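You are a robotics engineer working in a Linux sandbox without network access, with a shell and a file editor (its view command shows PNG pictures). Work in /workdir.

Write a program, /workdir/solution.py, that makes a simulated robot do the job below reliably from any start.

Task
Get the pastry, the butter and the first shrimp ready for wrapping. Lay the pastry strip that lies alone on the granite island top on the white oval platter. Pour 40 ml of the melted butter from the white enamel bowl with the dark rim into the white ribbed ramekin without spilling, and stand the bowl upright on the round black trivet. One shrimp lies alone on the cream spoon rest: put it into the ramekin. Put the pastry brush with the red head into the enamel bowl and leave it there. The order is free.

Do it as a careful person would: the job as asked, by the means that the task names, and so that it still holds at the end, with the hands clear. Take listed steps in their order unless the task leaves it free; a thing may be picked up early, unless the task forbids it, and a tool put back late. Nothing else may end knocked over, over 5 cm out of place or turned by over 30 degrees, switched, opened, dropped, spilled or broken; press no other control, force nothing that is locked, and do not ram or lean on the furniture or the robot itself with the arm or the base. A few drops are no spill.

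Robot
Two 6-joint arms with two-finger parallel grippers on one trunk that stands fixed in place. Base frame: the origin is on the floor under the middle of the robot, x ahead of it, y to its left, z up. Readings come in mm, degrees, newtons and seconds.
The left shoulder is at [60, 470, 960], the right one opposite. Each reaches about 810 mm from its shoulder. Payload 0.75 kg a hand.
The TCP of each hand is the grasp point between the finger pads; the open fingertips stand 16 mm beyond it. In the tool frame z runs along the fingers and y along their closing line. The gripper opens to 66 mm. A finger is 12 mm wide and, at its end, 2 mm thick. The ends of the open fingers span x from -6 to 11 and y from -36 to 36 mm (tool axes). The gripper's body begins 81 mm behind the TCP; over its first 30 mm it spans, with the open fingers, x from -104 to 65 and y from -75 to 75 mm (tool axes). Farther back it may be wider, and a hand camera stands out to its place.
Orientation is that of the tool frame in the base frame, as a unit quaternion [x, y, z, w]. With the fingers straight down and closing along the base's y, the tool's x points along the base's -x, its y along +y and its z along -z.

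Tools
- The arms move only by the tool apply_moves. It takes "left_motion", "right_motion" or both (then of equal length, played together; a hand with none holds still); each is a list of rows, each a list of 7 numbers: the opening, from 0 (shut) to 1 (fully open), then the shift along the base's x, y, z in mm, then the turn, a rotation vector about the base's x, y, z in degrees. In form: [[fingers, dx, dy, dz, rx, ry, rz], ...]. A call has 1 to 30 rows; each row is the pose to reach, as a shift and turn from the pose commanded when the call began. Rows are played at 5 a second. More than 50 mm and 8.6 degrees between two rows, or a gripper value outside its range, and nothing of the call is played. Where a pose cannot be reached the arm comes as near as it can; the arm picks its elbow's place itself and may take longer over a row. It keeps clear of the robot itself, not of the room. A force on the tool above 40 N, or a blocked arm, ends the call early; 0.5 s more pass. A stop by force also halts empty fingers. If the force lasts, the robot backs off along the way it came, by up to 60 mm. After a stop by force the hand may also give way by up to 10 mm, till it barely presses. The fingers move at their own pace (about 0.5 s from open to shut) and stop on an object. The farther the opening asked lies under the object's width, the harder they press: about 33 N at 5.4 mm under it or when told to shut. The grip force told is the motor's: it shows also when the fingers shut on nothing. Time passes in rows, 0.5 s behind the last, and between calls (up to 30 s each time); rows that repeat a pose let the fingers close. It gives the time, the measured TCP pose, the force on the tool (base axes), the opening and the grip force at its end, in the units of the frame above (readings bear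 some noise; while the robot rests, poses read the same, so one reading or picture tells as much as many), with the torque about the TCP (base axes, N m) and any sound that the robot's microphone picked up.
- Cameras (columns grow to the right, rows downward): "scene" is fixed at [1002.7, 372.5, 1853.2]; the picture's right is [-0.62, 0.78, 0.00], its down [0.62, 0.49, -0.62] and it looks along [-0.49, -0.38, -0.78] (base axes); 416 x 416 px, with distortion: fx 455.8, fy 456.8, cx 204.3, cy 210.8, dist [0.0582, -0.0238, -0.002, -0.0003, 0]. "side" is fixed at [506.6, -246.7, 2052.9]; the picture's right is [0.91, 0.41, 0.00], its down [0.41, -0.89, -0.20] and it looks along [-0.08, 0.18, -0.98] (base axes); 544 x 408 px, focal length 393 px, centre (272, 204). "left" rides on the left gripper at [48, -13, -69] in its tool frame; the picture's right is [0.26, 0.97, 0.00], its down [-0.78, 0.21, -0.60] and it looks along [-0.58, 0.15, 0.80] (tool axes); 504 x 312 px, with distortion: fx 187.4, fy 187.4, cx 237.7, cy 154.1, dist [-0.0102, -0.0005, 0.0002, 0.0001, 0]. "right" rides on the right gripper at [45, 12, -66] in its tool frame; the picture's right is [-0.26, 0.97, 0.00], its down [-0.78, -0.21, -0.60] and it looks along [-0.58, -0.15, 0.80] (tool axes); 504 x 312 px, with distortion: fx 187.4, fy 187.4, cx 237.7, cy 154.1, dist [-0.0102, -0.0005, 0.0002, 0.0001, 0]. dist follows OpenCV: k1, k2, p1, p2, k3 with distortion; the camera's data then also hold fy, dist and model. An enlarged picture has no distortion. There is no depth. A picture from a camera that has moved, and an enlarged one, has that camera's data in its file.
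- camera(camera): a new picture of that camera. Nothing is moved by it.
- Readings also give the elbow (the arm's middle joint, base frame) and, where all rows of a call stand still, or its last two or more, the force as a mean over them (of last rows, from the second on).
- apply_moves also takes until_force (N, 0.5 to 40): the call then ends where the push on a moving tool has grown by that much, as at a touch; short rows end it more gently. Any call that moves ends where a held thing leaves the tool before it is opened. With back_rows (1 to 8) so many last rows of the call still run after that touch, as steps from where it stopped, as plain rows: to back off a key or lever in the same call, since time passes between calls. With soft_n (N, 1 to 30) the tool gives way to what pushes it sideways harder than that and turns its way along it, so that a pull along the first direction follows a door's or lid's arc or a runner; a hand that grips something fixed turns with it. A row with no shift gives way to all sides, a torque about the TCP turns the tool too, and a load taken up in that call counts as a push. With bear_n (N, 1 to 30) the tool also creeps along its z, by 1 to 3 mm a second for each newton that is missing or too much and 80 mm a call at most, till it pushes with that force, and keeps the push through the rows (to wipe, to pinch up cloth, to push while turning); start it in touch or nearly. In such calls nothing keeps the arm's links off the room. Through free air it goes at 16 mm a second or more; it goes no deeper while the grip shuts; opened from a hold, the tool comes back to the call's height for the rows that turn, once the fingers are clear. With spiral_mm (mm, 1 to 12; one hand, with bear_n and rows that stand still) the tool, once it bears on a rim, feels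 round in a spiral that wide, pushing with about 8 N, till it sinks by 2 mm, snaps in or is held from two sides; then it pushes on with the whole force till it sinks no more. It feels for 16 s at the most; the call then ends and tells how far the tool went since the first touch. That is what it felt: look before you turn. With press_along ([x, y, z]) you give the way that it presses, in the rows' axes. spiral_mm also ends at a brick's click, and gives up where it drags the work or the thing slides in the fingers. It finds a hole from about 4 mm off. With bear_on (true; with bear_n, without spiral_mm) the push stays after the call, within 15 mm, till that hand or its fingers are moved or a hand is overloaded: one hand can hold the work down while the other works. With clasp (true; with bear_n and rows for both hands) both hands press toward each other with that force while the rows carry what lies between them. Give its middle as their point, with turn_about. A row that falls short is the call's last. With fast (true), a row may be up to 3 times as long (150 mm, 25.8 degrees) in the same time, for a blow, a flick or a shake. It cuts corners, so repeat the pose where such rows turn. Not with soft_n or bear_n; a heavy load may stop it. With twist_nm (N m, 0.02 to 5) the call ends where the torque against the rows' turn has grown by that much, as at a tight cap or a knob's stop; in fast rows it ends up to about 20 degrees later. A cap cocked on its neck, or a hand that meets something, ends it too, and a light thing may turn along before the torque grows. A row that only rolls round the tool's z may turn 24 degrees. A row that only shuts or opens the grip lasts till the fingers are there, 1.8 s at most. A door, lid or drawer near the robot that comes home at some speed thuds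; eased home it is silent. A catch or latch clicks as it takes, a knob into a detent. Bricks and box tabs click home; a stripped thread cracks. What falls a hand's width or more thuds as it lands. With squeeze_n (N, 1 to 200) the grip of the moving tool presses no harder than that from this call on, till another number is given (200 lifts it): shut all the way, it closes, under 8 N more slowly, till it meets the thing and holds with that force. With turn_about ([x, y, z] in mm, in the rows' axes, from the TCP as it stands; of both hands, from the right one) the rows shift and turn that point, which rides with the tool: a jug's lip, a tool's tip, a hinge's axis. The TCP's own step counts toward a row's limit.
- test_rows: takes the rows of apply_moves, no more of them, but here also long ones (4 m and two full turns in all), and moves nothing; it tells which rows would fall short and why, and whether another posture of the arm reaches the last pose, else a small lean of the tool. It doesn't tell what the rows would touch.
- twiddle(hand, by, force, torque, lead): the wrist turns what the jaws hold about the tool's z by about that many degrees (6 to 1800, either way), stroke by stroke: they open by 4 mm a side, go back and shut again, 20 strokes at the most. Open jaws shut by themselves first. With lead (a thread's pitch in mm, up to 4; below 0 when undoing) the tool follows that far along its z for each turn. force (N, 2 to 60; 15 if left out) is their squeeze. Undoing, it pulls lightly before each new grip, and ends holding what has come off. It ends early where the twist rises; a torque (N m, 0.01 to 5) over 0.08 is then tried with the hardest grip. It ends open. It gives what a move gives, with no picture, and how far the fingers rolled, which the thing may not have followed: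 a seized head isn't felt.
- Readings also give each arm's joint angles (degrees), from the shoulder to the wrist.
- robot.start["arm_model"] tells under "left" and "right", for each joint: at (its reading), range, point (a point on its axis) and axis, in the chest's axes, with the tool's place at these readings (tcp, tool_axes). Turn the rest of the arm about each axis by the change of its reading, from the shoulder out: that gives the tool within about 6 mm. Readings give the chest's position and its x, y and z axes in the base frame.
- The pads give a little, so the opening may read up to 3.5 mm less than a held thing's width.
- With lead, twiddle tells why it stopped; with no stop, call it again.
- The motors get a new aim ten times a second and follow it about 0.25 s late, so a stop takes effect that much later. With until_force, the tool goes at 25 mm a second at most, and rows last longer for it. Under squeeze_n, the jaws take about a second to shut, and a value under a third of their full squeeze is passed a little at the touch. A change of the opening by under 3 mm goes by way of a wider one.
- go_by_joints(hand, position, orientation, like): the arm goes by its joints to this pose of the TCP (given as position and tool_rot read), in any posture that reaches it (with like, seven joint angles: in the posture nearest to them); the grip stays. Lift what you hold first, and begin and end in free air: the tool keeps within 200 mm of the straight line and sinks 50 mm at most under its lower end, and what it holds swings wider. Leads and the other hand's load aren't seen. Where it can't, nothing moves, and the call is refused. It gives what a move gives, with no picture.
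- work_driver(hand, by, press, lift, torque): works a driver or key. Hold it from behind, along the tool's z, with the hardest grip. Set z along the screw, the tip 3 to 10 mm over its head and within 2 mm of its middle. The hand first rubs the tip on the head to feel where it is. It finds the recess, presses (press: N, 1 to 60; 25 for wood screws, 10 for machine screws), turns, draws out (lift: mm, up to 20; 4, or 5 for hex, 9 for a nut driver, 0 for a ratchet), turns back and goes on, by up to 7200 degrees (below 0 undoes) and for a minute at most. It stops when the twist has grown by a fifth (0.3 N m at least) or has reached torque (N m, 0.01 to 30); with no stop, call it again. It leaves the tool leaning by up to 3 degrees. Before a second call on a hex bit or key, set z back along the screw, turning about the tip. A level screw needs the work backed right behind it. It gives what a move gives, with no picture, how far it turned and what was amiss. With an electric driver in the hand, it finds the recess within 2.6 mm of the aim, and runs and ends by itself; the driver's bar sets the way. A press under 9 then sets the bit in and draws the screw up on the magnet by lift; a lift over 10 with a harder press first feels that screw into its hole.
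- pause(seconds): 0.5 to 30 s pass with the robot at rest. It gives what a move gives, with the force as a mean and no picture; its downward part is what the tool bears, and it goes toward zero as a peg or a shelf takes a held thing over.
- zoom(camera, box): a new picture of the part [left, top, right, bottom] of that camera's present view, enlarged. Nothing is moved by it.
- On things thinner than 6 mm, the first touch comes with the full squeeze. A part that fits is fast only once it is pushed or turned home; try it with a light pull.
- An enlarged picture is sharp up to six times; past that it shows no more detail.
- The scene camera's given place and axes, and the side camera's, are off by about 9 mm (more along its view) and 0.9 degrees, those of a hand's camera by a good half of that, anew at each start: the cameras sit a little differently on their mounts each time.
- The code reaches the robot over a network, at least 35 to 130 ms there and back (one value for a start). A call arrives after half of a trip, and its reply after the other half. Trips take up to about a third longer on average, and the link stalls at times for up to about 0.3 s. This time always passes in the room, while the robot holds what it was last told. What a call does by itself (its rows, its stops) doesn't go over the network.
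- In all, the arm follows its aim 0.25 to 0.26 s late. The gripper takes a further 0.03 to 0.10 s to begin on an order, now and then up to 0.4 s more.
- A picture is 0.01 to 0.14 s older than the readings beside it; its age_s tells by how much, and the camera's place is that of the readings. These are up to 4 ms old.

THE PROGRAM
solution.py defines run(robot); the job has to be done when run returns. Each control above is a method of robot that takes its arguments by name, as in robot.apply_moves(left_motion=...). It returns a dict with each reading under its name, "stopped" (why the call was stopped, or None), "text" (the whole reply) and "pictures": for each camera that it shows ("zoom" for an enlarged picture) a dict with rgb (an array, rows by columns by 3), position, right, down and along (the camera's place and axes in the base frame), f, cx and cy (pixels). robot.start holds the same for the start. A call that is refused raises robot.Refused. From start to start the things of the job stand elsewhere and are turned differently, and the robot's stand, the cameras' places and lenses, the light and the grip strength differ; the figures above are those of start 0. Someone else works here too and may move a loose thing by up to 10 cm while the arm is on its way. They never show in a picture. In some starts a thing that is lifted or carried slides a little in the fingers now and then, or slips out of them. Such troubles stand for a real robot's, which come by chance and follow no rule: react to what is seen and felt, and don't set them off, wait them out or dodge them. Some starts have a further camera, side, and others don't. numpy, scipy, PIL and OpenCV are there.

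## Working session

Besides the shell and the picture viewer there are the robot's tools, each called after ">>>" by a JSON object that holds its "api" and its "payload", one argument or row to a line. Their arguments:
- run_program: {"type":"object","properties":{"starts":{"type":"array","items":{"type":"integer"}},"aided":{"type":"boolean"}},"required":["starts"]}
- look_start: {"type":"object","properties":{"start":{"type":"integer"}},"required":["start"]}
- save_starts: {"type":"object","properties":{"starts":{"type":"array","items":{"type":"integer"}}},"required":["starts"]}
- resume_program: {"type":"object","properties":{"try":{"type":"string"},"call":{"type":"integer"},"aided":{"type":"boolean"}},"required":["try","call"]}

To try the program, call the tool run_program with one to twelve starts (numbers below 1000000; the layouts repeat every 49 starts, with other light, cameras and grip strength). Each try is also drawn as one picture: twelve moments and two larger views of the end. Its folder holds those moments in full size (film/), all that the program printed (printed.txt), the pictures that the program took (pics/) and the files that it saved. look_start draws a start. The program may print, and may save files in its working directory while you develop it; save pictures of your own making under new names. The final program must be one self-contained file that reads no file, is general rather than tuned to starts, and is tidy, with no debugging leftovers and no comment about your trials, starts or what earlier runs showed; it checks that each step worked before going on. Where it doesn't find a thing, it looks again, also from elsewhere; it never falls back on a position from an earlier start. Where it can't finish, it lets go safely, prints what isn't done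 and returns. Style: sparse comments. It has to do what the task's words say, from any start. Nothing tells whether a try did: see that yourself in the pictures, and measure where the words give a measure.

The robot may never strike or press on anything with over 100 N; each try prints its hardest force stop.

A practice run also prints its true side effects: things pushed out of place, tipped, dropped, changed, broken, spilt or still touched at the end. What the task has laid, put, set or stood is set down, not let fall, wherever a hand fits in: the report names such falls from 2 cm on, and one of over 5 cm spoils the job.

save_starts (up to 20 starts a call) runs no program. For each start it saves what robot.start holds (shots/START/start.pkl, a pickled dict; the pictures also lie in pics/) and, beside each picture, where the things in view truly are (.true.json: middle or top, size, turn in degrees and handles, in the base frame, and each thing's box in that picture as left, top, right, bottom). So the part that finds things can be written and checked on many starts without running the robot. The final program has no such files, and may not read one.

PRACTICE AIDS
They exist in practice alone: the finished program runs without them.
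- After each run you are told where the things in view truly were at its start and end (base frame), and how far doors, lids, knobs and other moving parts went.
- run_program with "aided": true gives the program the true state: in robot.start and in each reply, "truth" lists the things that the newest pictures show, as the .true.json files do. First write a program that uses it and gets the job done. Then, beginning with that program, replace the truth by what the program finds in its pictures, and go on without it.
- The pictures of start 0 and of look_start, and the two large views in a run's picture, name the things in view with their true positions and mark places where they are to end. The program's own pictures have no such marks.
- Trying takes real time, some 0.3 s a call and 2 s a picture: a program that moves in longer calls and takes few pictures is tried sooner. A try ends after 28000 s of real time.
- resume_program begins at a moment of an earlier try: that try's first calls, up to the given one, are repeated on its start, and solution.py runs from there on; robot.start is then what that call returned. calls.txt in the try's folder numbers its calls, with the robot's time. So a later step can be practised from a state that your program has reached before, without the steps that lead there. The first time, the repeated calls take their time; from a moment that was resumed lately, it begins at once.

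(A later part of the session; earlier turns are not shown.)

```bash
cd /workdir; cat src/d_view.py
```

```text
# ---------------------------------------------------------------- pictures

class View:
    """A picture with its camera; T is the camera's pose (right, down, along)."""

    def __init__(self, picture, name):
        self.name, self.rgb = name, np.ascontiguousarray(picture["rgb"])
        u, _, vt = np.linalg.svd(np.array([picture[k] for k in ("right", "down", "along")], float).T)
        self.told = pose(picture["position"], u @ vt)
        self.T = self.told
        self.f = np.array([picture["f"], picture.get("fy", picture["f"])], float)
        self.centre = np.array([picture["cx"], picture["cy"]], float) - 0.5
        self.dist = np.array(picture.get("dist", np.zeros(5)), float)
        self.size = np.array(self.rgb.shape[1::-1])
        self.q, self.hidden, self.colours = None, np.zeros(self.rgb.shape[:2], np.uint8), None

    @property
    def eye(self):
        return self.T[:3, 3]

    def rays(self, points):
        d = (points - self.eye) @ self.T[:3, :3]
        return d[..., :2] / np.maximum(d[..., 2:], 1e-3)

    def project(self, points):
        n = np.clip(self.rays(points), -3, 3)
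        x, y = n[..., 0], n[..., 1]
        k1, k2, p1, p2, k3 = self.dist
        r = np.minimum(x * x + y * y, 3)
        return self.centre + self.f * np.stack([x * k + 2 * p1 * x * y + p2 * (r + 2 * x * x),
                                                y * k + 2 * p2 * x * y + p1 * (r + 2 * y * y)], -1)

    def sample(self, points, image=None):
        """The picture's values at a grid of points, and which of them it shows."""
        u = self.project(points).astype(np.float32)
        inside = ((u > 1) & (u < self.size - 2)).all(-1)
        inside &= cv2.remap(self.hidden, u[..., 0], u[..., 1], cv2.INTER_NEAREST) == 0
        return cv2.remap(self.rgb if image is None else image, u[..., 0], u[..., 1], cv2.INTER_LINEAR), inside

    def pixel_size(self, points):
        return ((points - self.eye) @ self.T[:3, 2]) / self.f[0]

    def coarseness(self, points):
        """The length on a level surface that one pixel covers."""
        d = self.eye - points
        return self.pixel_size(points) * np.linalg.norm(d, axis=-1) / np.maximum(d[..., 2], 1)

    def mask_hull(self, points):
        points = points[self.pixel_size(points) * self.f[0] > 6]
        if len(points):
            hull = cv2.convexHull(self.project(points).astype(np.int32))
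            cv2.fillConvexPoly(self.hidden, hull, 1)
            cv2.polylines(self.hidden, [hull], True, 1, int(np.clip(3 / self.pixel_size(points).mean(), 1, 40)))

    def cover(self, name, T):
        """Marks the pixels that a thing covers."""
        for skin in SHAPES[name].skins:
            self.mask_hull(carry(T, skin))

    def apart_from(self, places):
        view = copy.copy(self)
        view.hidden = self.hidden.copy()
        for name, T in places.items():
            view.cover(name, T)
        return view

    def hide(self, hand, T, width):
        """Marks the pixels that an arm covers."""
        for finger in finger_points(width):
            self.mask_hull(carry(T, finger))
        if hand != self.name:
            centres, radii = arm_balls(hand, T)
            centres, radii = np.r_[centres, link_points(centres[-1], SHOULDER[hand], 8)], np.r_[radii, [55] * 8]
            for u, size, radius in zip(self.project(centres), self.pixel_size(centres), radii):
                if size * self.f[0] > 2 * radius:
                    cv2.circle(self.hidden, (int(u[0]), int(u[1])), int((radius + 5) / size), 1, -1)

    def tints(self, points):
        """Lightness, red over green and green over blue, as logarithms, at a grid of points."""
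        if self.colours is None:
            size = (self.eye[2] - TOP) / self.f[0]
            r, g, b = np.log(blur(self.rgb, np.clip(0.4 / size, 0.4, 3)) + 4).transpose(2, 0, 1)
            self.colours = np.dstack([(r + g + b) / 3, r - g, g - b])
        return self.sample(points, self.colours)


def on_plane(T, rays, z=TOP):
    d = np.c_[rays, np.ones(len(rays))] @ T[:3, :3].T
    return T[:3, 3] + d * ((z - T[2, 3]) / d[:, 2])[:, None]


class Grid:
    """A level raster: rows run along x, columns along y."""

    def __init__(self, low, high, step):
        self.low, self.step = np.array(low[:2], float), step
        self.xy = np.stack(np.meshgrid(np.arange(low[0], high[0], step), np.arange(low[1], high[1], step),
                                       indexing="ij"), -1)
        self.shape = self.xy.shape[:2]

    def at(self, z):
        return np.dstack([self.xy, np.full(self.shape, z)])

    def place(self, cells, z=TOP):
        xy = self.low + self.step * np.asarray(cells, float)
        return np.concatenate([xy, np.full(xy.shape[:-1] + (1,), z)], -1)

    def mosaic(self, views, z=TOP):
        image, shown = np.zeros(self.shape + (3,), np.uint8), np.zeros(self.shape, bool)
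        points = self.at(z)
        for view in views:
            part, inside = view.sample(points)
            image[inside] = part[inside]
            shown |= inside
        return image, shown


def blur(image, sigma):
    return cv2.GaussianBlur(np.asarray(image, np.float32), (0, 0), sigma)


def disc(radius):
    return cv2.getStructuringElement(cv2.MORPH_ELLIPSE, (2 * int(radius) + 1,) * 2)


# ---------------------------------------------------------------- calibration on the granite's pattern

ISLAND = Grid((200, -750), (860, 620), 1.5)


def speckle(image, shown):
    grey, weight = np.log(image.mean(2) + 12) * shown, shown.astype(np.float32)
    fine, coarse = (blur(grey, s) / np.maximum(blur(weight, s), 1e-3) for s in (1, 5))
    return (fine - coarse) * weight


def peak_offset(a, b, c):
    return (a - c) / (2 * (a - 2 * b + c) - 1e-9)


def match_patches(a, shown_a, b, shown_b, reach, spacing, tolerance, half=11):
    """Pairs of places on the top that show the same patch of stone in two rasters."""
    whole = cv2.erode(shown_a.astype(np.uint8), np.ones((2 * half + 1,) * 2, np.uint8), borderValue=0)
    pairs = []
    for i, j in np.argwhere((whole & shown_b)[::spacing, ::spacing]) * spacing:
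        patch = a[i - half:i + half + 1, j - half:j + half + 1]
        weak, strong = np.linalg.eigvalsh(np.cov(np.reshape(np.gradient(patch), (2, -1))))
        if patch.std() < 0.03 or weak < 0.15 * strong:
            continue
        i0, j0 = max(0, i - half - reach), max(0, j - half - reach)
        fit = cv2.matchTemplate(b[i0:i + half + reach + 1, j0:j + half + reach + 1], patch, cv2.TM_CCOEFF_NORMED)
        y, x = np.unravel_index(fit.argmax(), fit.shape)
        if fit[y, x] > 0.6 and 0 < y < fit.shape[0] - 1 and 0 < x < fit.shape[1] - 1:
            pairs.append([[i, j], [i0 + half + y + peak_offset(*fit[y - 1:y + 2, x]),
                                   j0 + half + x + peak_offset(*fit[y, x - 1:x + 2])]])
    if len(pairs) < 15:
        return None
    here, there = ISLAND.place(pairs).transpose(1, 0, 2)
    mask = cv2.findHomography(here[:, :2], there[:, :2], cv2.RANSAC, tolerance, maxIters=4000)[1]
    if mask is None or mask.sum() < 15:
        return None
    return here[mask.ravel() > 0], there[mask.ravel() > 0]


def tie(views, chart, reference, rough):
    """Rays of one camera and of the reference camera that meet on the top."""
    view = views[0]
    for reach, spacing, tolerance in [(50, 14, 4.0), (5, 12, 1.5)] if rough else [(5, 12, 1.0)]:
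        image, shown = ISLAND.mosaic(views)
        points = ISLAND.at(TOP)
        slant = np.linalg.norm(points - view.eye, axis=-1) / (view.eye[2] - TOP)
        shown &= view.pixel_size(points) * slant < 4.5
        pairs = match_patches(speckle(image, shown), shown, *chart, reach, spacing, tolerance)
        if pairs is None:
            return None
        rays, start = view.rays(pairs[0]), view.T

        def misfit(x):
            return np.r_[(on_plane(start @ nudge(x), rays) - pairs[1])[:, :2].ravel(), x / 20]

        moved = start @ nudge(least_squares(misfit, np.zeros(6), loss="soft_l1").x)
        for each in views:
            each.T = moved
    keep = np.linspace(0, len(rays) - 1, min(len(rays), 50 if view.q is not None else 200)).astype(int)
    return view, rays[keep], reference.rays(pairs[1])[keep]


class Calibration:
    """The joints' zero errors and the errors of every camera's mount."""

    def __init__(self, fixed):
        self.mount = {name: np.zeros(6) for name in (*fixed, *HANDS)}
        self.zero = {hand: np.zeros(6) for hand in HANDS}

    def correction(self, hand, q):
        """Turns a pose as read at the joint angles q into the true one."""
        return forward(hand, q + self.zero[hand]) @ np.linalg.inv(forward(hand, q))

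    def camera_pose(self, view):
        T = view.told @ nudge(self.mount[view.name])
        return T if view.q is None else self.correction(view.name, view.q) @ T

    def fit(self, fixed, shots):
        """fixed: the tiles of each fixed camera; shots: pictures of the hands' cameras."""
        names = sorted(fixed, key=lambda name: -unit(fixed[name][0].eye - MIDDLE)[2])
        tiles = fixed[names[0]]
        others = [fixed[name] for name in names[1:]] + [[shot] for shot in shots]
        arrays = list(self.mount.values()) + list(self.zero.values())
        spread = np.concatenate([[7, 7, 7, .6, .6, .6]] * len(fixed) + [[4, 4, 4, .35, .35, .35]] * 2
                                + [[.7, .4, .5, 2.5, 2, 2.5]] * 2)

        def assign(x):
            for array, values in zip(arrays, x.reshape(-1, 6)):
                array[:] = values

        def misfit(x):
            assign(x)
            reference, parts = self.camera_pose(tiles[0]), [x / spread]
            for view, rays, known in ties:
                T, spots = self.camera_pose(view), on_plane(reference, known)
                d = (spots - T[:3, 3]) @ T[:3, :3]
                parts.append(((d[:, :2] / d[:, 2:] - rays) / (0.0005 if view.q is None else 0.004)).ravel())
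            return np.concatenate(parts)

        for rough in (True, False):
            image, shown = ISLAND.mosaic(tiles)
            chart = speckle(image, shown), shown
            ties = [t for t in (tie(views, chart, tiles[0], rough) for views in others) if t]
            assign(least_squares(misfit, np.concatenate(arrays), loss="soft_l1", f_scale=2, x_scale=spread).x)
            for view in itertools.chain(tiles, *others):
                view.T = self.camera_pose(view)
        return {hand: sum(t[0].name == hand for t in ties) for hand in HANDS}
```

```bash
cd /workdir; cat src/e_sight.py; cat dev/log.py dev/rep.py
```

```text
# ---------------------------------------------------------------- finding things by their outlines

LIGHTER, DARKER = np.array([8.0, 0, 0]), np.array([-4.0, 0, 0])
REDDER, GREYER = np.array([0, 4.0, -1.5]), np.array([0, -12.0, -16])
BLACKER, WOODIER, CREAMIER = np.array([-1.0, -4, -4]), np.array([0, 4.0, 6]), np.array([0, -26.0, 20])
SLIDES, TURNS, SLIPS = [50, 50, 0, 0, 0, 0], [50, 50, 0, 0, 0, 20], [8, 4, 8, 4, 12, 4]


def edges(line, colour):
    """Rows of point, direction and colour for a line that has more of that colour on its left."""
    return np.c_[line, unit(np.gradient(np.asarray(line, float), axis=0)), np.tile(colour, (len(line), 1))]


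def band(spine, half_width, colour):
    """The two long edges of a band that has more of that colour than its surroundings."""
    side = unit(np.cross(np.gradient(spine, axis=0), UP)) * np.reshape(half_width, (-1, 1))
    return np.r_[edges(spine + side, colour), edges((spine - side)[::-1], colour)]


def patches(more, less, colour):
    """Rows of two points, the first of which has more of that colour."""
    return np.c_[more, less, np.tile(colour, (len(more), 1))]


def resampled(line, count):
    line = np.asarray(line, float)
    run = np.r_[0, np.cumsum(np.linalg.norm(np.diff(line, axis=0), axis=1))]
    return np.stack([np.interp(np.linspace(0, run[-1], count), run, c) for c in line.T], -1)


class Outline:
    """How a thing looks in its own frame, the turns to try and how freely it can shift and turn."""

    def __init__(self, lines, areas=(), turns=(0,), freedom=SLIDES):
        self.points, self.tangents, self.colours = np.split(np.concatenate(lines), 3, axis=1)
        self.normals = unit(np.cross(self.tangents, UP))
        pairs = np.concatenate([np.c_[self.points - 2.2 * self.normals, self.points + 2.2 * self.normals, self.colours],
                                *areas])
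        self.pairs, self.contrasts = pairs[:, :6].reshape(-1, 2, 3), pairs[:, 6:]
        self.turns, self.freedom = turns, freedom
        self.radius = np.linalg.norm(self.pairs[..., :2], axis=-1).max()

    def candidates(self, views, ground, reach, count=4, step=2.0):
        """The poses on the plane ground, within reach of its origin, that suit the pictures best."""
        margin = int(self.radius / step) + 2
        grid = Grid(-np.array(reach) - margin * step, np.array(reach) + margin * step, step)
        rows, columns = np.array(grid.shape) - 2 * margin
        heights = self.pairs[..., 2].mean(1)
        layers, which = np.unique(np.c_[np.round((heights - heights[0]) / 4) * 4 + heights[0], self.contrasts],
                                  axis=0, return_inverse=True)
        totals, seen = np.zeros((len(self.turns), rows, columns), np.float32), np.ones((rows, columns))
        offsets = np.round(self.pairs @ np.swapaxes(spin(2, self.turns), 1, 2)[:, None] / step).astype(int) + margin
        for group in cameras(views):
            for k, (z, *colour) in enumerate(layers):
                tints = tint_map(group, carry(ground, grid.at(z)))
                image = (tints @ colour).astype(np.float32)
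                if np.isnan(image).all():
                    break
                seen += blur(np.isfinite(image), margin / 2)[margin:-margin, margin:-margin] / len(layers)
                for total, pairs in zip(totals, offsets[:, which.ravel() == k]):
                    for (i, j, _), (m, n, _) in pairs:
                        rise = image[i:i + rows, j:j + columns] - image[m:m + rows, n:n + columns]
                        total += np.clip(cv2.patchNaNs(rise, 0), -1, 1)
        best = totals.max(0) / np.sqrt(seen)
        for _ in range(count):
            i, j = np.unravel_index(best.argmax(), best.shape)
            yield ground @ pose(grid.place([i + margin, j + margin], 0), spin(2, self.turns[totals[:, i, j].argmax()]))
            cv2.circle(best, (int(j), int(i)), 8, 0, -1)

    def nearest_edges(self, view, T, reach):
        """Which edges the picture shows near their expected place, and the planes of sight through them."""
        points, normals = carry(T, self.points), self.normals @ T[:3, :3].T
        shifts, t = np.arange(-reach - 5, reach + 5.1, 0.5), np.arange(-5, 5.1, 0.5)
        tints, shown = view.tints(points[:, None] + shifts[:, None] * normals[:, None])
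        kernel = -t * np.exp(-(t / np.clip(0.6 * view.pixel_size(points).mean(), 1, 2)) ** 2 / 2)
        rise = cv2.filter2D((tints * self.colours[:, None]).sum(-1), -1, kernel[None] / kernel[t < 0].sum())
        k = (rise * np.exp(-(shifts / reach) ** 2))[:, 10:-10].argmax(1) + 10
        a, b, c = (rise[range(len(k)), k + d] for d in (-1, 0, 1))
        found = points + normals * (shifts[k] + np.clip(peak_offset(a, b, c), -1, 1) / 2)[:, None]
        across, size = unit(np.cross(self.tangents @ T[:3, :3].T, found - view.eye)), view.pixel_size(found)
        good = shown.all(1) & (b > 0.4) & (size < 3.5 * abs((across * normals).sum(1)))
        across /= np.hypot(0.5, 0.5 * size)[:, None] * (1.5 if view.q is None else 1)
        return np.flatnonzero(good), across[good], (across * found).sum(1)[good]

    def refine(self, views, frame, freedom=None, reaches=(5, 3, 2), held=np.eye(4)):
        """Fits the pose, frame @ held, to the edges that the pictures show; the freedom is that of the frame."""
        freedom, x = np.array(freedom or self.freedom), np.zeros(6)

        def moved(x):
            return frame @ nudge(x * freedom) @ held

        def misfit(x):
            return np.r_[(planes * carry(moved(x), self.points[index])).sum(1) - offsets, x]

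        for reach in reaches if views else ():
            found = [self.nearest_edges(view, moved(x), reach) for view in views]
            index, planes, offsets = map(np.concatenate, zip(*found))
            x = least_squares(misfit, x, loss="cauchy", f_scale=1.5, max_nfev=15).x
        return moved(x)

    def shift(self, T0, T1):
        return np.linalg.norm(carry(T1, self.points) - carry(T0, self.points), axis=1).mean()

    def support(self, views, T):
        """The share of the outline that the pictures bear out, less what they contradict; and the share in sight."""
        points, total, count = carry(T, self.pairs), *np.zeros((2, len(self.pairs)))
        for view in views:
            tints, shown = view.tints(points)
            weight = shown.all(1) * np.clip(4 - view.coarseness(points[:, 0]), 0, 2)
            total += weight * np.clip(((tints[:, 0] - tints[:, 1]) * self.contrasts).sum(1), -1, 1)
            count += weight
        return (total / np.maximum(count, 1e-3)).mean(), np.mean(count > 0)

    def find(self, views, ground, reach):
        """The likeliest poses, each with its support and the share of it that is in sight."""
        poses = [self.refine(views, T) for T in self.candidates(views, ground, reach)]
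        return sorted(((T, *self.support(views, T)) for T in poses), key=lambda found: -found[1])


def tint_map(views, points):
    """The tints at a grid of points, from the pictures of one camera; NaN where they show nothing clearly."""
    image = np.full(points.shape, np.nan, np.float32)
    for view in views:
        tints, shown = view.tints(points)
        shown &= view.coarseness(points) < 3.5
        image[shown] = tints[shown]
    return image


def brush_outline():
    def line(a, b, count):
        return np.linspace([*a, 7], [*b, 7], count)

    head = line((52, 0), (96, 0), 8)
    lines = [band(line((48, 0), (99, 0), 8), 18.5, REDDER), edges(line((103, -14), (103, 14), 6), REDDER),
             edges(line((44, 10), (44, -10), 8), REDDER), edges(line((-104, 5), (-104, -5), 3), WOODIER),
             band(line((-95, 0), (20, 0), 14), np.interp(range(14), [7, 13], [9.5, 11.5]), WOODIER)]
    return Outline(lines, [patches(head, head + [0, y, 0], REDDER / 2) for y in (-26, 26)], range(0, 360, 3), TURNS)


def rest_outline():
    rim, inner, outer = (carry(DISH_SEAT, ring(r, -0.5, 48)[3:-2]) for r in (DISH_RADIUS, 41, 56))
    handle = carry(DISH_SEAT, np.linspace([54, 0, 0], [80, 0, 0], 8))
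    return Outline([edges(rim, LIGHTER), band(handle, 13, LIGHTER)], [patches(inner[::2], outer[::2], CREAMIER)],
                   range(-30, 31, 6), TURNS)


def shrimp_outline():
    side = unit(np.cross(np.gradient(SHRIMP, axis=0), UP))
    cap = SHRIMP[0] + heading(np.linspace(130, 230, 5)) * [8, 11, 0]
    return Outline([band(SHRIMP, SHRIMP_WIDTH / 2, GREYER), edges(cap, GREYER)],
                   [patches(SHRIMP, SHRIMP + s * (SHRIMP_WIDTH[:, None] / 2 + 4) * side, GREYER) for s in (-1, 1)],
                   range(0, 360, 8), TURNS)


SHRIMP = resampled(np.c_[[-23, -14, -4, 5, 11, 13, 12, 8, 3], [-14.5, -14, -12, -8, 0, 9, 18, 27, 32], [0] * 9], 14)
SHRIMP_WIDTH = np.interp(range(14), [0, 2, 5, 11, 13], [21, 24, 22, 17, 11])
OUTLINES = {
    "bowl": Outline([edges(ring(77, 76, 48), -DARKER), edges(ring(81.5, 75, 48), DARKER)],
                    [patches(ring(69, 76, 96), ring(78.5, 77, 96), LIGHTER / 2)]),
    "ramekin": Outline([edges(ring(40.5, 46.5, 36), -LIGHTER), edges(ring(45, 46, 36), LIGHTER)],
                       [patches(ring(30, 46.5, 18), ring(58, 46.5, 18), GREYER / 2)]),
    "trivet": Outline([edges(ring(TRIVET_RADIUS, 14), BLACKER)], [patches(ring(86, 17, 36), ring(99, 17, 36), BLACKER)]),
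    "platter": Outline([edges(ring(PLATTER_LENGTH, 27) * [1, PLATTER_OVAL, 1], LIGHTER)], (), range(0, 180, 6), TURNS),
    "rest": rest_outline(),
    "brush": brush_outline(),
    "shrimp": shrimp_outline(),
}
SHRIMP_MIDDLE = np.array([-8.0, 6, 0])  # of the smallest circle round it


# ---------------------------------------------------------------- finding things by their colour

def cameras(views):
    """The pictures, grouped by the place that they were taken from."""
    return [list(group) for _, group in itertools.groupby(views, lambda view: tuple(view.eye))]


def largest_patch(mask, gap_cells):
    mask = cv2.morphologyEx(mask.astype(np.uint8), cv2.MORPH_OPEN, disc(2))
    count, labels, sizes, _ = cv2.connectedComponentsWithStats(cv2.dilate(mask, disc(gap_cells)))
    return (mask > 0) & (labels == 1 + sizes[1:, cv2.CC_STAT_AREA].argmax()) if count > 1 else mask > 0


def pastry_in(views, points, stone):
    """Which of a grid of points some picture shows as pastry, and which it shows at all."""
    pastry, shown = np.zeros((2, *points.shape[:2]), bool)
    for group in cameras(views):
        _, red, green = np.moveaxis(tint_map(group, points) - stone[group[0].name], -1, 0)
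        yellow = blur(np.nan_to_num(green - 1.3 * red), 1)
        pastry |= (yellow > 0.055) & (green > 0) & (green < 0.25) & (red < 0.05)
        shown |= np.isfinite(red)
    return pastry, shown


def long_axis(points):
    return np.append(np.linalg.eigh(np.cov(points[:, :2].T))[1][:, 1], 0)


def strip_ends(points, inset):
    """Poses on the strip that far from each of its ends, with x running along it."""
    run = points @ long_axis(points)
    for end in points[[run.argmin(), run.argmax()]]:
        near, part = (points[np.linalg.norm(points - end, axis=1) < reach] for reach in (150, 100))
        for _ in range(3):
            axis = long_axis(part)
            axis *= np.sign(axis @ (part.mean(0) - end))
            depth = near @ axis - np.percentile(near @ axis, 1)
            part = near[depth < 75]
        off = abs(depth - min(inset, depth.max() / 2))
        yield pose(near[off < off.min() + 10].mean(0), spin(2, bearing(axis)))


def find_board(view, stone):
    """The cutting board, by the corner at which it comes nearest to the robot's right."""
    grid = Grid((500, -700), (1000, 500), 4.0)
    tints, shown = view.tints(grid.at(TOP + BOARD_HEIGHT))
    wood = largest_patch(shown & (blur(tints[..., 2] - stone[2], 1) > 0.2), 0)
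    if wood.sum() * grid.step ** 2 > 30000:
        return pose(np.percentile(grid.at(TOP)[wood], 0.5, axis=0))


ML_PER_MM, DRY_LEVEL = np.pi * RAMEKIN_BORE ** 2 / 1000, 9.0
YELLOW = np.array([-0.2, -1.3, 1])


def butter_volume(view, ramekin):
    """Millilitres in the ramekin, from the height at which its far wall turns yellow."""
    z = np.arange(38, 5, -0.1)
    wall = (RAMEKIN_BORE - 1) * heading(bearing(ramekin[:3, 3] - view.eye) + np.arange(-60, 61, 2.0))
    yellow = np.median(view.tints(carry(ramekin, wall + z[:, None, None] * UP))[0] @ YELLOW, axis=1)
    wet = yellow - np.median(yellow[:50]) > 0.16
    return max(ML_PER_MM * (z[wet.argmax()] - DRY_LEVEL), 0) if wet.any() else 0.0


def contents(view, vessel, wall, rim, radius, height):
    """The tints, less those of its white wall, of each square millimetre seen at some height inside a vessel."""
    level = Grid((-radius, -radius), (radius, radius), 1.0).at(height)
    eye = carry(np.linalg.inv(vessel), view.eye[None])[0]
    mouth = level + (eye - level) * (rim - height) / (eye[2] - height)
    tints, shown = view.tints(carry(vessel, level))
    shown &= (np.hypot(level[..., 0], level[..., 1]) < radius) & (np.hypot(mouth[..., 0], mouth[..., 1]) < wall - 5)
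    white, clear = view.tints(carry(vessel, ring(wall, rim)[None]))
    return tints[shown] - np.median(white[clear], 0) if clear.any() else np.zeros((0, 3))


def shows_shrimp(view, ramekin):
    """Whether there is something grey in the butter that is not a lamp's reflection."""
    tints = contents(view, ramekin, 42.5, RAMEKIN_HEIGHT, 36, 18)
    return ((tints @ YELLOW < 0.1) & (tints[:, 0] < 0.15)).sum() > 300


def shows_brush(view, bowl):
    return (contents(view, bowl, 70, BOWL_HEIGHT, 50, 30)[:, 1] > 0.4).sum() > 150


# ======== development logging
import pickle, time, functools, sys, traceback
np.set_printoptions(linewidth=220, suppress=True, precision=1)
LOG = {'calls': [], 'views': [], 'events': [], 'n': 0, 't': 0.0, 'depth': 0, 'truth': {}}
def _strip(r):
    r = dict(r); r['pictures'] = {k: {a: b for a, b in p.items() if a != 'rgb'} for k, p in r.get('pictures', {}).items()}
    return r
DEV = open('dev.txt', 'w')
def say(*a): print(f"[{LOG['n']:3d} {LOG['t']:5.1f}]", '  ' * LOG['depth'], *a, flush=True, file=DEV)
class Recorder:
    def __init__(s, robot): s._r = robot; s.start = robot.start; s.Refused = robot.Refused; LOG['start'] = _strip(robot.start)
    def __getattr__(s, name):
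        def call(**kw):
            LOG['n'] += 1
            try: r = getattr(s._r, name)(**kw)
            except s.Refused as e:
                LOG['calls'].append((name, kw, str(e))); say('REFUSED', name, e); raise
            LOG['calls'].append((name, kw, _strip(r))); LOG['t'] = r.get('t', LOG['t'])
            for t in r.get('truth', []): LOG['truth'][t['name']] = t
            if r.get('stopped'): say('STOPPED', r['stopped'], {h: (r[h + '_ft_force'], r[h + '_joint angles']) for h in HANDS})
            for l in r['text'].split('\n'):
                if any(w in l for w in ('short', 'sound', 'heard', 'thud', 'slip', 'slid', 'itself')): say('TEXT', l)
            return r
        return call
def _fmt(o):
    if isinstance(o, Plan): return f"Plan({o.score:.1f} {o.hand} {_fmt(o.pose)} | {_fmt(o.place)})"
    if isinstance(o, Arm): return o.hand
    if isinstance(o, np.ndarray):
        if o.shape == (4, 4): return f"<{o[:3, 3]} x{bearing(o[:3, 0]):.0f} z{np.degrees(np.arccos(np.clip(o[2, 2], -1, 1))):.0f}/{bearing(o[:3, 2]):.0f}>"
        return str(o) if o.size <= 6 else f"pts{len(o)}@{o.reshape(-1, o.shape[-1]).mean(0)}"
    if isinstance(o, (float, np.floating)): return f"{o:.2f}"
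    if isinstance(o, (list, tuple)):
        if o and isinstance(o[0], View): return 'views:' + ','.join(v.name[:2] for v in o)
        return '(' + ', '.join(_fmt(x) for x in o[:4]) + ')'
    if isinstance(o, dict): return '{..}'
    if isinstance(o, (Job, Scene, Rig, Calibration)): return ''
    return str(o)[:60]
def trace_fn(owner, name, enter=False, extra=None):
    f = owner[name] if isinstance(owner, dict) else getattr(owner, name)
    @functools.wraps(f)
    def g(*a, **k):
        head = f"{name}({' '.join(filter(None, (_fmt(x) for x in a)))})"
        if enter: say('>', head); LOG['depth'] += 1
        t0 = time.process_time()
        try: r = f(*a, **k)
        except Failed as e:
            if not hasattr(e, 'said'): say('FAILED in', name, e); LOG.setdefault('fails', []).append(f"{LOG['n']} {name}: {str(e)[:50]}")
            e.said = 1; raise
        finally: LOG['depth'] -= enter
        if not enter or r is not None or extra: say(head if not enter else '< ' + name, '->', _fmt(r), extra(r, *a) if extra else '', f'{time.process_time() - t0:.0f}s' if time.process_time() - t0 > 3 else '')
        return r
    if isinstance(owner, dict): owner[name] = g
    else: setattr(owner, name, g)
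_support = Outline.support
def _sup(s, views, T):
    r = _support(s, views, T); LOG['sup'] = (T, r); return r
Outline.support = _sup
_find = Outline.find
def _fnd(s, views, g, reach):
    r = _find(s, views, g, reach); LOG['found'] = r; return r
Outline.find = _fnd
_snap = Rig.snap
def _sn(s, name, box=None):
    v = _snap(s, name, box); v.n = LOG['n']
    LOG['views'].append(dict(n=v.n, name=name, tools={h: (a.tool, a.width, a.load, a.held) for h, a in s.arms.items()}, places=dict(s.places), T=v.T, q=v.q)); return v
Rig.snap = _sn
NAMES = {'bowl': 'white enamel bowl', 'brush': 'pastry brush', 'shrimp': 'peeled shrimp', 'strip': 'kataifi pastry strip', 'platter': 'serving platter', 'ramekin': 'ramekin', 'trivet': 'trivet'}
def _tr(name):
    t = LOG['truth'].get(NAMES.get(name)); return f"TRUE {t['centre']} {t.get('yaw', '')} {t.get('tilt', '')}" if t else ''
def _state(arm): return f"{_fmt(arm.tool)} w{arm.width} q{np.round(arm.q)} e{arm.aim - arm.q} F{arm.rig.reply[arm.hand + '_ft_force']}"
def instrument(G):
    for n in ('take', 'put', 'lay_pastry', 'pour_butter', 'stand_bowl', 'put_shrimp', 'put_brush', 'move_ramekin', 'recover'): trace_fn(Job, n, True)
    for n in ('pastry_laid', 'bowl_stands', 'shrimp_in', 'brush_in', 'ramekin_back'): trace_fn(Job, n)
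    trace_fn(Job, 'approach', extra=lambda r, s, arm, T: f"err {arm.tool[:3, 3] - above(arm.hand, T, 25)[:3, 3]} {_state(arm)}")
    trace_fn(Job, 'regard', extra=lambda r, s, arm: f"{_fmt(LOG['sup'])} now {_fmt(arm.tool @ arm.held)} held {_fmt(arm.held)} {_tr(arm.load)}")
    trace_fn(Job, 'measure', extra=lambda r, s, v: f"{LOG.update(ml=round(float(s.volume), 1)) or s.volume:.1f} ml tilt {_fmt(v.other.tool @ v.other.held)} {_tr('bowl')}")
    trace_fn(Scene, 'inspect', extra=lambda r, s, n: f"{_fmt(LOG['found'][0][1:])} {_tr(n)}")
    trace_fn(Scene, 'stays', extra=lambda r, s, n, v: f"{_fmt(LOG['sup'][1])} shift {OUTLINES[n].shift(LOG['sup'][0], s.places[n]):.1f}")
    for n in ('search', 'inspect_strip', 'strip_stays', 'point_camera'): trace_fn(Scene, n)
    trace_fn(Calibration, 'fit', extra=lambda r, *a: str(r))
    trace_fn(Arm, 'lower', extra=lambda r, arm, z: _state(arm))
    trace_fn(Arm, 'set_fingers', extra=lambda r, arm, *a: _state(arm))
    for n in ('plan_room_for_shrimp', 'plan_drape_', 'find_board'):
        if n in G: trace_fn(G, n)
instrument(globals())
_run = run
def run(robot):
    try: _run(Recorder(robot))
    except Exception: traceback.print_exc(file=sys.stdout); raise
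    finally:
        say('END'); print('t', LOG['t'], 'calls', LOG['n'], 'fails', LOG.get('fails', []), 'ml', LOG.get('ml')); pickle.dump({k: LOG[k] for k in ('start', 'calls', 'views')}, open('log.pkl', 'wb'))
exec(open('/workdir/dev/lib.py').read())
from PIL import Image
class Run:
    def __init__(s,name):
        s.dir=f'/workdir/runs/{name}'; s.log=pickle.load(open(s.dir+'/log.pkl','rb')); s.calls=s.log['calls']; s.off=s.log.get('offset',0)
        files=sorted((f for f in glob.glob(s.dir+'/pics/*.png') if not os.path.basename(f).startswith('000_')),key=lambda f:(int(os.path.basename(f).split('_')[0]),f))
        s.meta={v['n']:v for v in s.log['views']}
        ns=[n+1+s.off for n,c in enumerate(s.calls) if c[0] in('camera','zoom') and not isinstance(c[2],str)]
        if len(files)!=len(ns): print('pics',len(files),'calls',len(ns))
        s.file=dict(zip(ns,files))
    def call(s,n): return s.calls[n-1-s.off]
    def reply(s,n): return s.call(n)[2]
    def view(s,n):
        m=s.meta[n]; p=dict(list(s.reply(n)['pictures'].values())[0]); p['rgb']=np.array(Image.open(s.file[n]).convert('RGB'))
        v=View(p,m['name']); v.T,v.q,v.n=m['T'],m['q'],n
        for h,(T,w,load,held) in m['tools'].items(): v.hide(h,T,w)
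        return v
    def views(s,n):
        "the run of pictures that ends at call n"
        ns=[]
        while n in s.meta: ns.insert(0,n); n-=1
        return [s.view(k) for k in ns]
    def places(s,n): return s.meta[max(k for k in s.meta if k<=n)]['places']
    def tools(s,n): return s.meta[max(k for k in s.meta if k<=n)]['tools']
    def loads(s,n): return {l:T@held for T,w,l,held in s.tools(n).values() if l in SHAPES}
    def truth(s,n): 
        out={}
        for c in s.calls[:n-s.off]:
            if not isinstance(c[2],str):
                for t in c[2].get('truth',[]): out[t['name']]=t
        return out
def tile(ims,out,n=4,size=330,labels=None):
    mont([cv2.resize(i,None,fx=size/max(i.shape[:2]),fy=size/max(i.shape[:2]),interpolation=cv2.INTER_AREA) for i in ims],out,n,labels)
def shade(v,pts=(),gam=0.8):
    im=over(v,pts,1.0,gam); im[cv2.morphologyEx(v.hidden,cv2.MORPH_GRADIENT,np.ones((3,3),np.uint8))>0]=(255,128,0); return im
def motions(r):
    "per moving call: n, hand, aims (rows), q before, reply"
    cmd={h:told(r.log['start'],h) for h in HANDS}; prev=r.log['start']; out=[]
    for n,(c,kw,rp) in enumerate(r.calls,1+r.off):
        if isinstance(rp,str) or 'left_position' not in rp: continue
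        if c=='go_by_joints': cmd[kw['hand']]=pose(kw['position'],Rotation.from_quat(kw['orientation']).as_matrix())
        if c=='apply_moves':
            for h in HANDS:
                if h+'_motion' in kw:
                    m=np.array(kw[h+'_motion']); Ts=pose(cmd[h][:3,3]+m[:,1:4],turn(m[:,4:])@cmd[h][:3,:3])
                    out.append(dict(n=n,hand=h,aims=inverse(h,Ts),aim0=inverse(h,cmd[h]),q0=qof(prev,h),q=qof(rp,h),rp=rp,prev=prev,fingers=m[:,0]))
                    cmd[h]=told(rp,h) if rp['stopped'] else Ts[-1]
        prev=rp
    return out
```

```bash
cd /workdir; mkdir -p old/src4; cp src/*.py old/src4/; cat dev/ed.py; cat dev/dry.py; cat dev/p6.py; cat dev/a15.py dev/a16.py; cat mk.sh; ls runs | tail -20
```

```text
def sub(path, old, new):
    path='/workdir/src/'+path if not path.startswith('/') else path
    s=open(path).read()
    assert s.count(old)==1,(path,old,s.count(old))
    open(path,'w').write(s.replace(old,new))
# kinematic dry run with perception stubbed by the truth
import sys,os,pickle,glob
sys.path.insert(0,'/workdir')
G=globals()
for _f in sorted(glob.glob('/workdir/src/[a-z]_*.py')): exec(compile(open(_f).read(),_f,'exec'))
from tools_tab import truth
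exec(open('/workdir/dev/truthworld.py').read())
def told(rd,h): return pose(rd[h+'_position'],Rotation.from_quat(rd[h+'_tool_rot']).as_matrix())
class Fake:
    class Refused(Exception): pass
    def __init__(s,n):
        s.start=pickle.load(open(f'/workdir/shots/{n}/start.pkl','rb'))
        s.T={h:told(s.start,h) for h in HANDS}; s.t=0; s.w={h:66. for h in HANDS}; s.calls=0
    def rep(s,**k):
        r=dict(s.start); r.update(t=s.t,stopped=None,text='',**k); s.calls+=1
        for h in HANDS:
            q=inverse(h,s.T[h]); q=q-np.array([0,-1.4,-.4,0,-.17,0]); T=forward(h,q)
            r[h+'_position']=T[:3,3]; r[h+'_tool_rot']=Rotation.from_matrix(T[:3,:3]).as_quat(); r[h+'_joint angles']=np.insert(q*MIRROR[h],2,0); r[h+'_gripper_width']=s.w[h]
        return r
    def go_by_joints(s,hand,position,orientation,like): s.T[hand]=pose(position,Rotation.from_quat(orientation).as_matrix()); s.t+=2; return s.rep()
    def apply_moves(s,**k):
        for h in HANDS:
            if h+'_motion' in k:
                m=np.array(k[h+'_motion']); assert 1<=len(m)<=30
                a=np.r_[np.zeros((1,7)),m]; assert np.linalg.norm(np.diff(a[:,1:4],axis=0),axis=1).max()<50
                Rr=turn(a[:,4:]); assert np.linalg.norm(turn_between(Rr[:-1],Rr[1:]),axis=1).max()<8.6
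                Ts=pose(s.T[h][:3,3]+m[:,1:4],turn(m[:,4:])@s.T[h][:3,:3]); q=inverse(h,Ts); arm=JOB.rig.arms[h]
                if joint_room(q).min()<0: say('LIMIT',h,q[joint_room(q).argmin()])
                if len(q)>1 and abs(np.diff(q,axis=0)).max()>20: say('JUMP',h,abs(np.diff(q,axis=0)).max(0))
                if arm.load=='bowl':
                    tl=np.degrees(np.arccos((Ts@arm.held)[:,2,2])).max()
                    if tl>30 and len(m)>8: say('TILT',tl)
                g=arm.other.gap_to(Ts).min()
                if g<10: say('GAP',h,g)
                s.T[h]=Ts[-1]; s.w[h]=max(m[-1,0]*66,9); n=len(m)
        s.t+=n*.2+.6; return s.rep()
    def pause(s,seconds): s.t+=seconds; return s.rep()
    def camera(s,camera): return s.rep()
    def zoom(s,camera,box): return s.rep(pictures={'zoom':s.start['pictures'][camera]})
N=int(sys.argv[1]); TR=truth(N); P=truth_places(TR)
Calibration.fit=lambda *a:{'l':7}
def _upd(s,v=()): s.places.update({k:v for k,v in P.items() if k!='shrimp' and k not in s.places and not s.holder(k)})
Scene.update=_upd
def _insp(s,n):
    T=s.places.setdefault(n,P[n]); s.look_at(T[:3,3],100); LOG['found']=[(T,1.,1.)]; return T
Scene.inspect=_insp
def _strip_i(s):
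    k=np.array(TR['kataifi pastry strip']['centre'],float); T=pose([*k[:2],TOP+4],spin(2,-9.5))
    if 'strip' in JOB.taken_at: T=P['platter']
    s.strip=carry(T,Grid((-106,-19),(106,19),2).at(0).reshape(-1,3)); return s.strip
Scene.inspect_strip=_strip_i
Scene.confirm=lambda s,p:None
def _reg(s,a): LOG['sup']=0
Job.regard=_reg
def _m(s,v):
    a=v.other; s.volume=max(s.volume,5.5*(np.degrees(np.arccos((a.tool@a.held)[2,2]))-45.5))
Job.measure=_m
shows_shrimp=shows_brush=lambda *a:True
_ji=Job.__init__
def ji(s,r): G['JOB']=s; _ji(s,r)
Job.__init__=ji
exec(open('/workdir/dev/log.py').read().replace('_strip(','_strp('))
os.chdir('/tmp'); f=Fake(N); run(f); print(f.t,f.calls)
from lib import *
from tools_tab import truth
exec(open('truthworld.py').read())
def d(p):
    if p.pose is None: return 'none'
    z=p.pose[:3,2]; return f"{p.score:5.1f} {p.hand[0]} L{np.degrees(np.arccos(-z[2])):3.0f} az{bearing(z):4.0f} x{p.pose[2,0]:4.1f}"
def strip_of(TR):
    k=np.array(TR['kataifi pastry strip']['centre'],float); return carry(pose([*k[:2],TOP],spin(2,-9.5)),Grid((-106,-19),(106,19),2).at(0).reshape(-1,3))
for s in map(int,sys.argv[1:]) if len(sys.argv)>1 else range(49):
    TR=truth(s); P=truth_places(TR); rm=P['ramekin'][:3,3]; t=time.time(); o=f'{s:2d} {rm[:2]}'
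    p=plan_strip_grasp(strip_of(TR),P); dr=plan_drape(p.hand,np.linalg.inv(p.pose)@p.place,P); o+=f' strip in{106-np.linalg.norm((p.place[:3,3]-carry(p.pose,FINGERTIPS[None])[0])[:2]):.0f} {d(p)} drape {d(dr)} y{dr.pose[1,3]-P["platter"][1,3]:.0f}'
    p=plan_bowl_grasp(P); held=np.linalg.inv(p.pose)@p.place; sc,yaw,way=plan_pour(p.hand,held,P); st=plan_bowl_stand(p.hand,held,yaw,P)
    o+=f' | bowl {d(p)} y{bearing(p.place[:3,0]):.0f} pour {sc:.1f} {yaw:.0f} {way:.0f} st {st.score:.1f} {bearing(st.place[:3,0]):.0f}'; P['bowl']=st.place
    G=shrimp_grasps(P); tg=plan_room_for_shrimp(G,P); v=tg-rm; o+=f' | room {np.linalg.norm(v):.0f}/{bearing(v):.0f}'
    if v.any(): o+=' '+d(plan_ramekin_move(tg,P))
    P['ramekin']=pose(tg); p=plan_shrimp_grasp(G,P); pu=plan_shrimp_put(p.hand,np.linalg.inv(p.pose)@p.place,P); o+=f' shr {d(p)} put {d(pu)} z{carry(pu.place,SHRIMP)[:,2].mean()-TOP-16.5:.0f}'
    P['ramekin']=pose(rm); p=plan_brush_grasp(P); o+=f' | brush {d(p)} {d(plan_brush_put(p.hand,np.linalg.inv(p.pose)@p.place,P))}'
    print(o,round(time.time()-t),flush=True)
exec(open('/workdir/dev/rep.py').read())
r=Run(sys.argv[1]); ims=[];lab=[]
for n in sorted(r.meta):
    if int(sys.argv[2])<=n<=int(sys.argv[3]): v=r.view(n); ims.append(over(v,[])); lab.append(f'{n} {v.name}')
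tile(ims[:int(sys.argv[4]) if len(sys.argv)>4 else 15],'/tmp/a.png',5,330,lab)
exec(open('/workdir/dev/rep.py').read())
import re
ims=[];lab=[]
for name in sys.argv[1:]:
    r=Run(name); txt=open(r.dir+'/dev.txt').read()
    g=re.findall(r'set_fingers\(\w+ [\d.]+ \d+\) -> None <\[ *[-\d.]+ +[-\d.]+ +([\d.]+) *\] x\S+ z(\d+)\S+ w([\d.]+)',txt)[:1]
    ms=list(re.finditer(r'\[ *(\d+) [^\]]*\] +inspect_strip',txt))[1:3]
    print(name,g,re.findall(r'pastry_laid\(\) -> (\w)',txt),re.findall(r'set_fingers\(\w+ 40\)',txt).__len__())
    for m in ms[:2]:
        n=int(m.group(1)); P=r.places(n).get('platter')
        V=[v for v in r.views(n) if v.name in HANDS]; v=max(V,key=lambda v:unit(v.eye-P[:3,3])[2])
        im=Grid(P[:2,3]-[130,190],P[:2,3]+[130,190],1).mosaic([v],TOP+10)[0][:,:,::-1]; ims.append(im.copy()); lab.append(f'{name[4:]} {n}')
        if 'pastry_laid() -> True' in txt[m.end():].split('pastry_laid')[0]+'pastry_laid'+txt[m.end():].split('pastry_laid')[1][:12]: break
tile(ims,'/tmp/a.png',5,330,lab)
#!/bin/sh
# mk.sh [extra files]: solution.py = src + extras
cat /workdir/src/[a-z]_*.py "$@" > /workdir/solution.py; python3 -m py_compile /workdir/solution.py
011_start140
011_start145
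012_start1
012_start3
012_start4
012_start5
012_start6
012_start8
013_start0
013_start1
013_start10
013_start11
013_start17
013_start2
013_start20
013_start24
013_start3
013_start38
013_start5
013_start6
```

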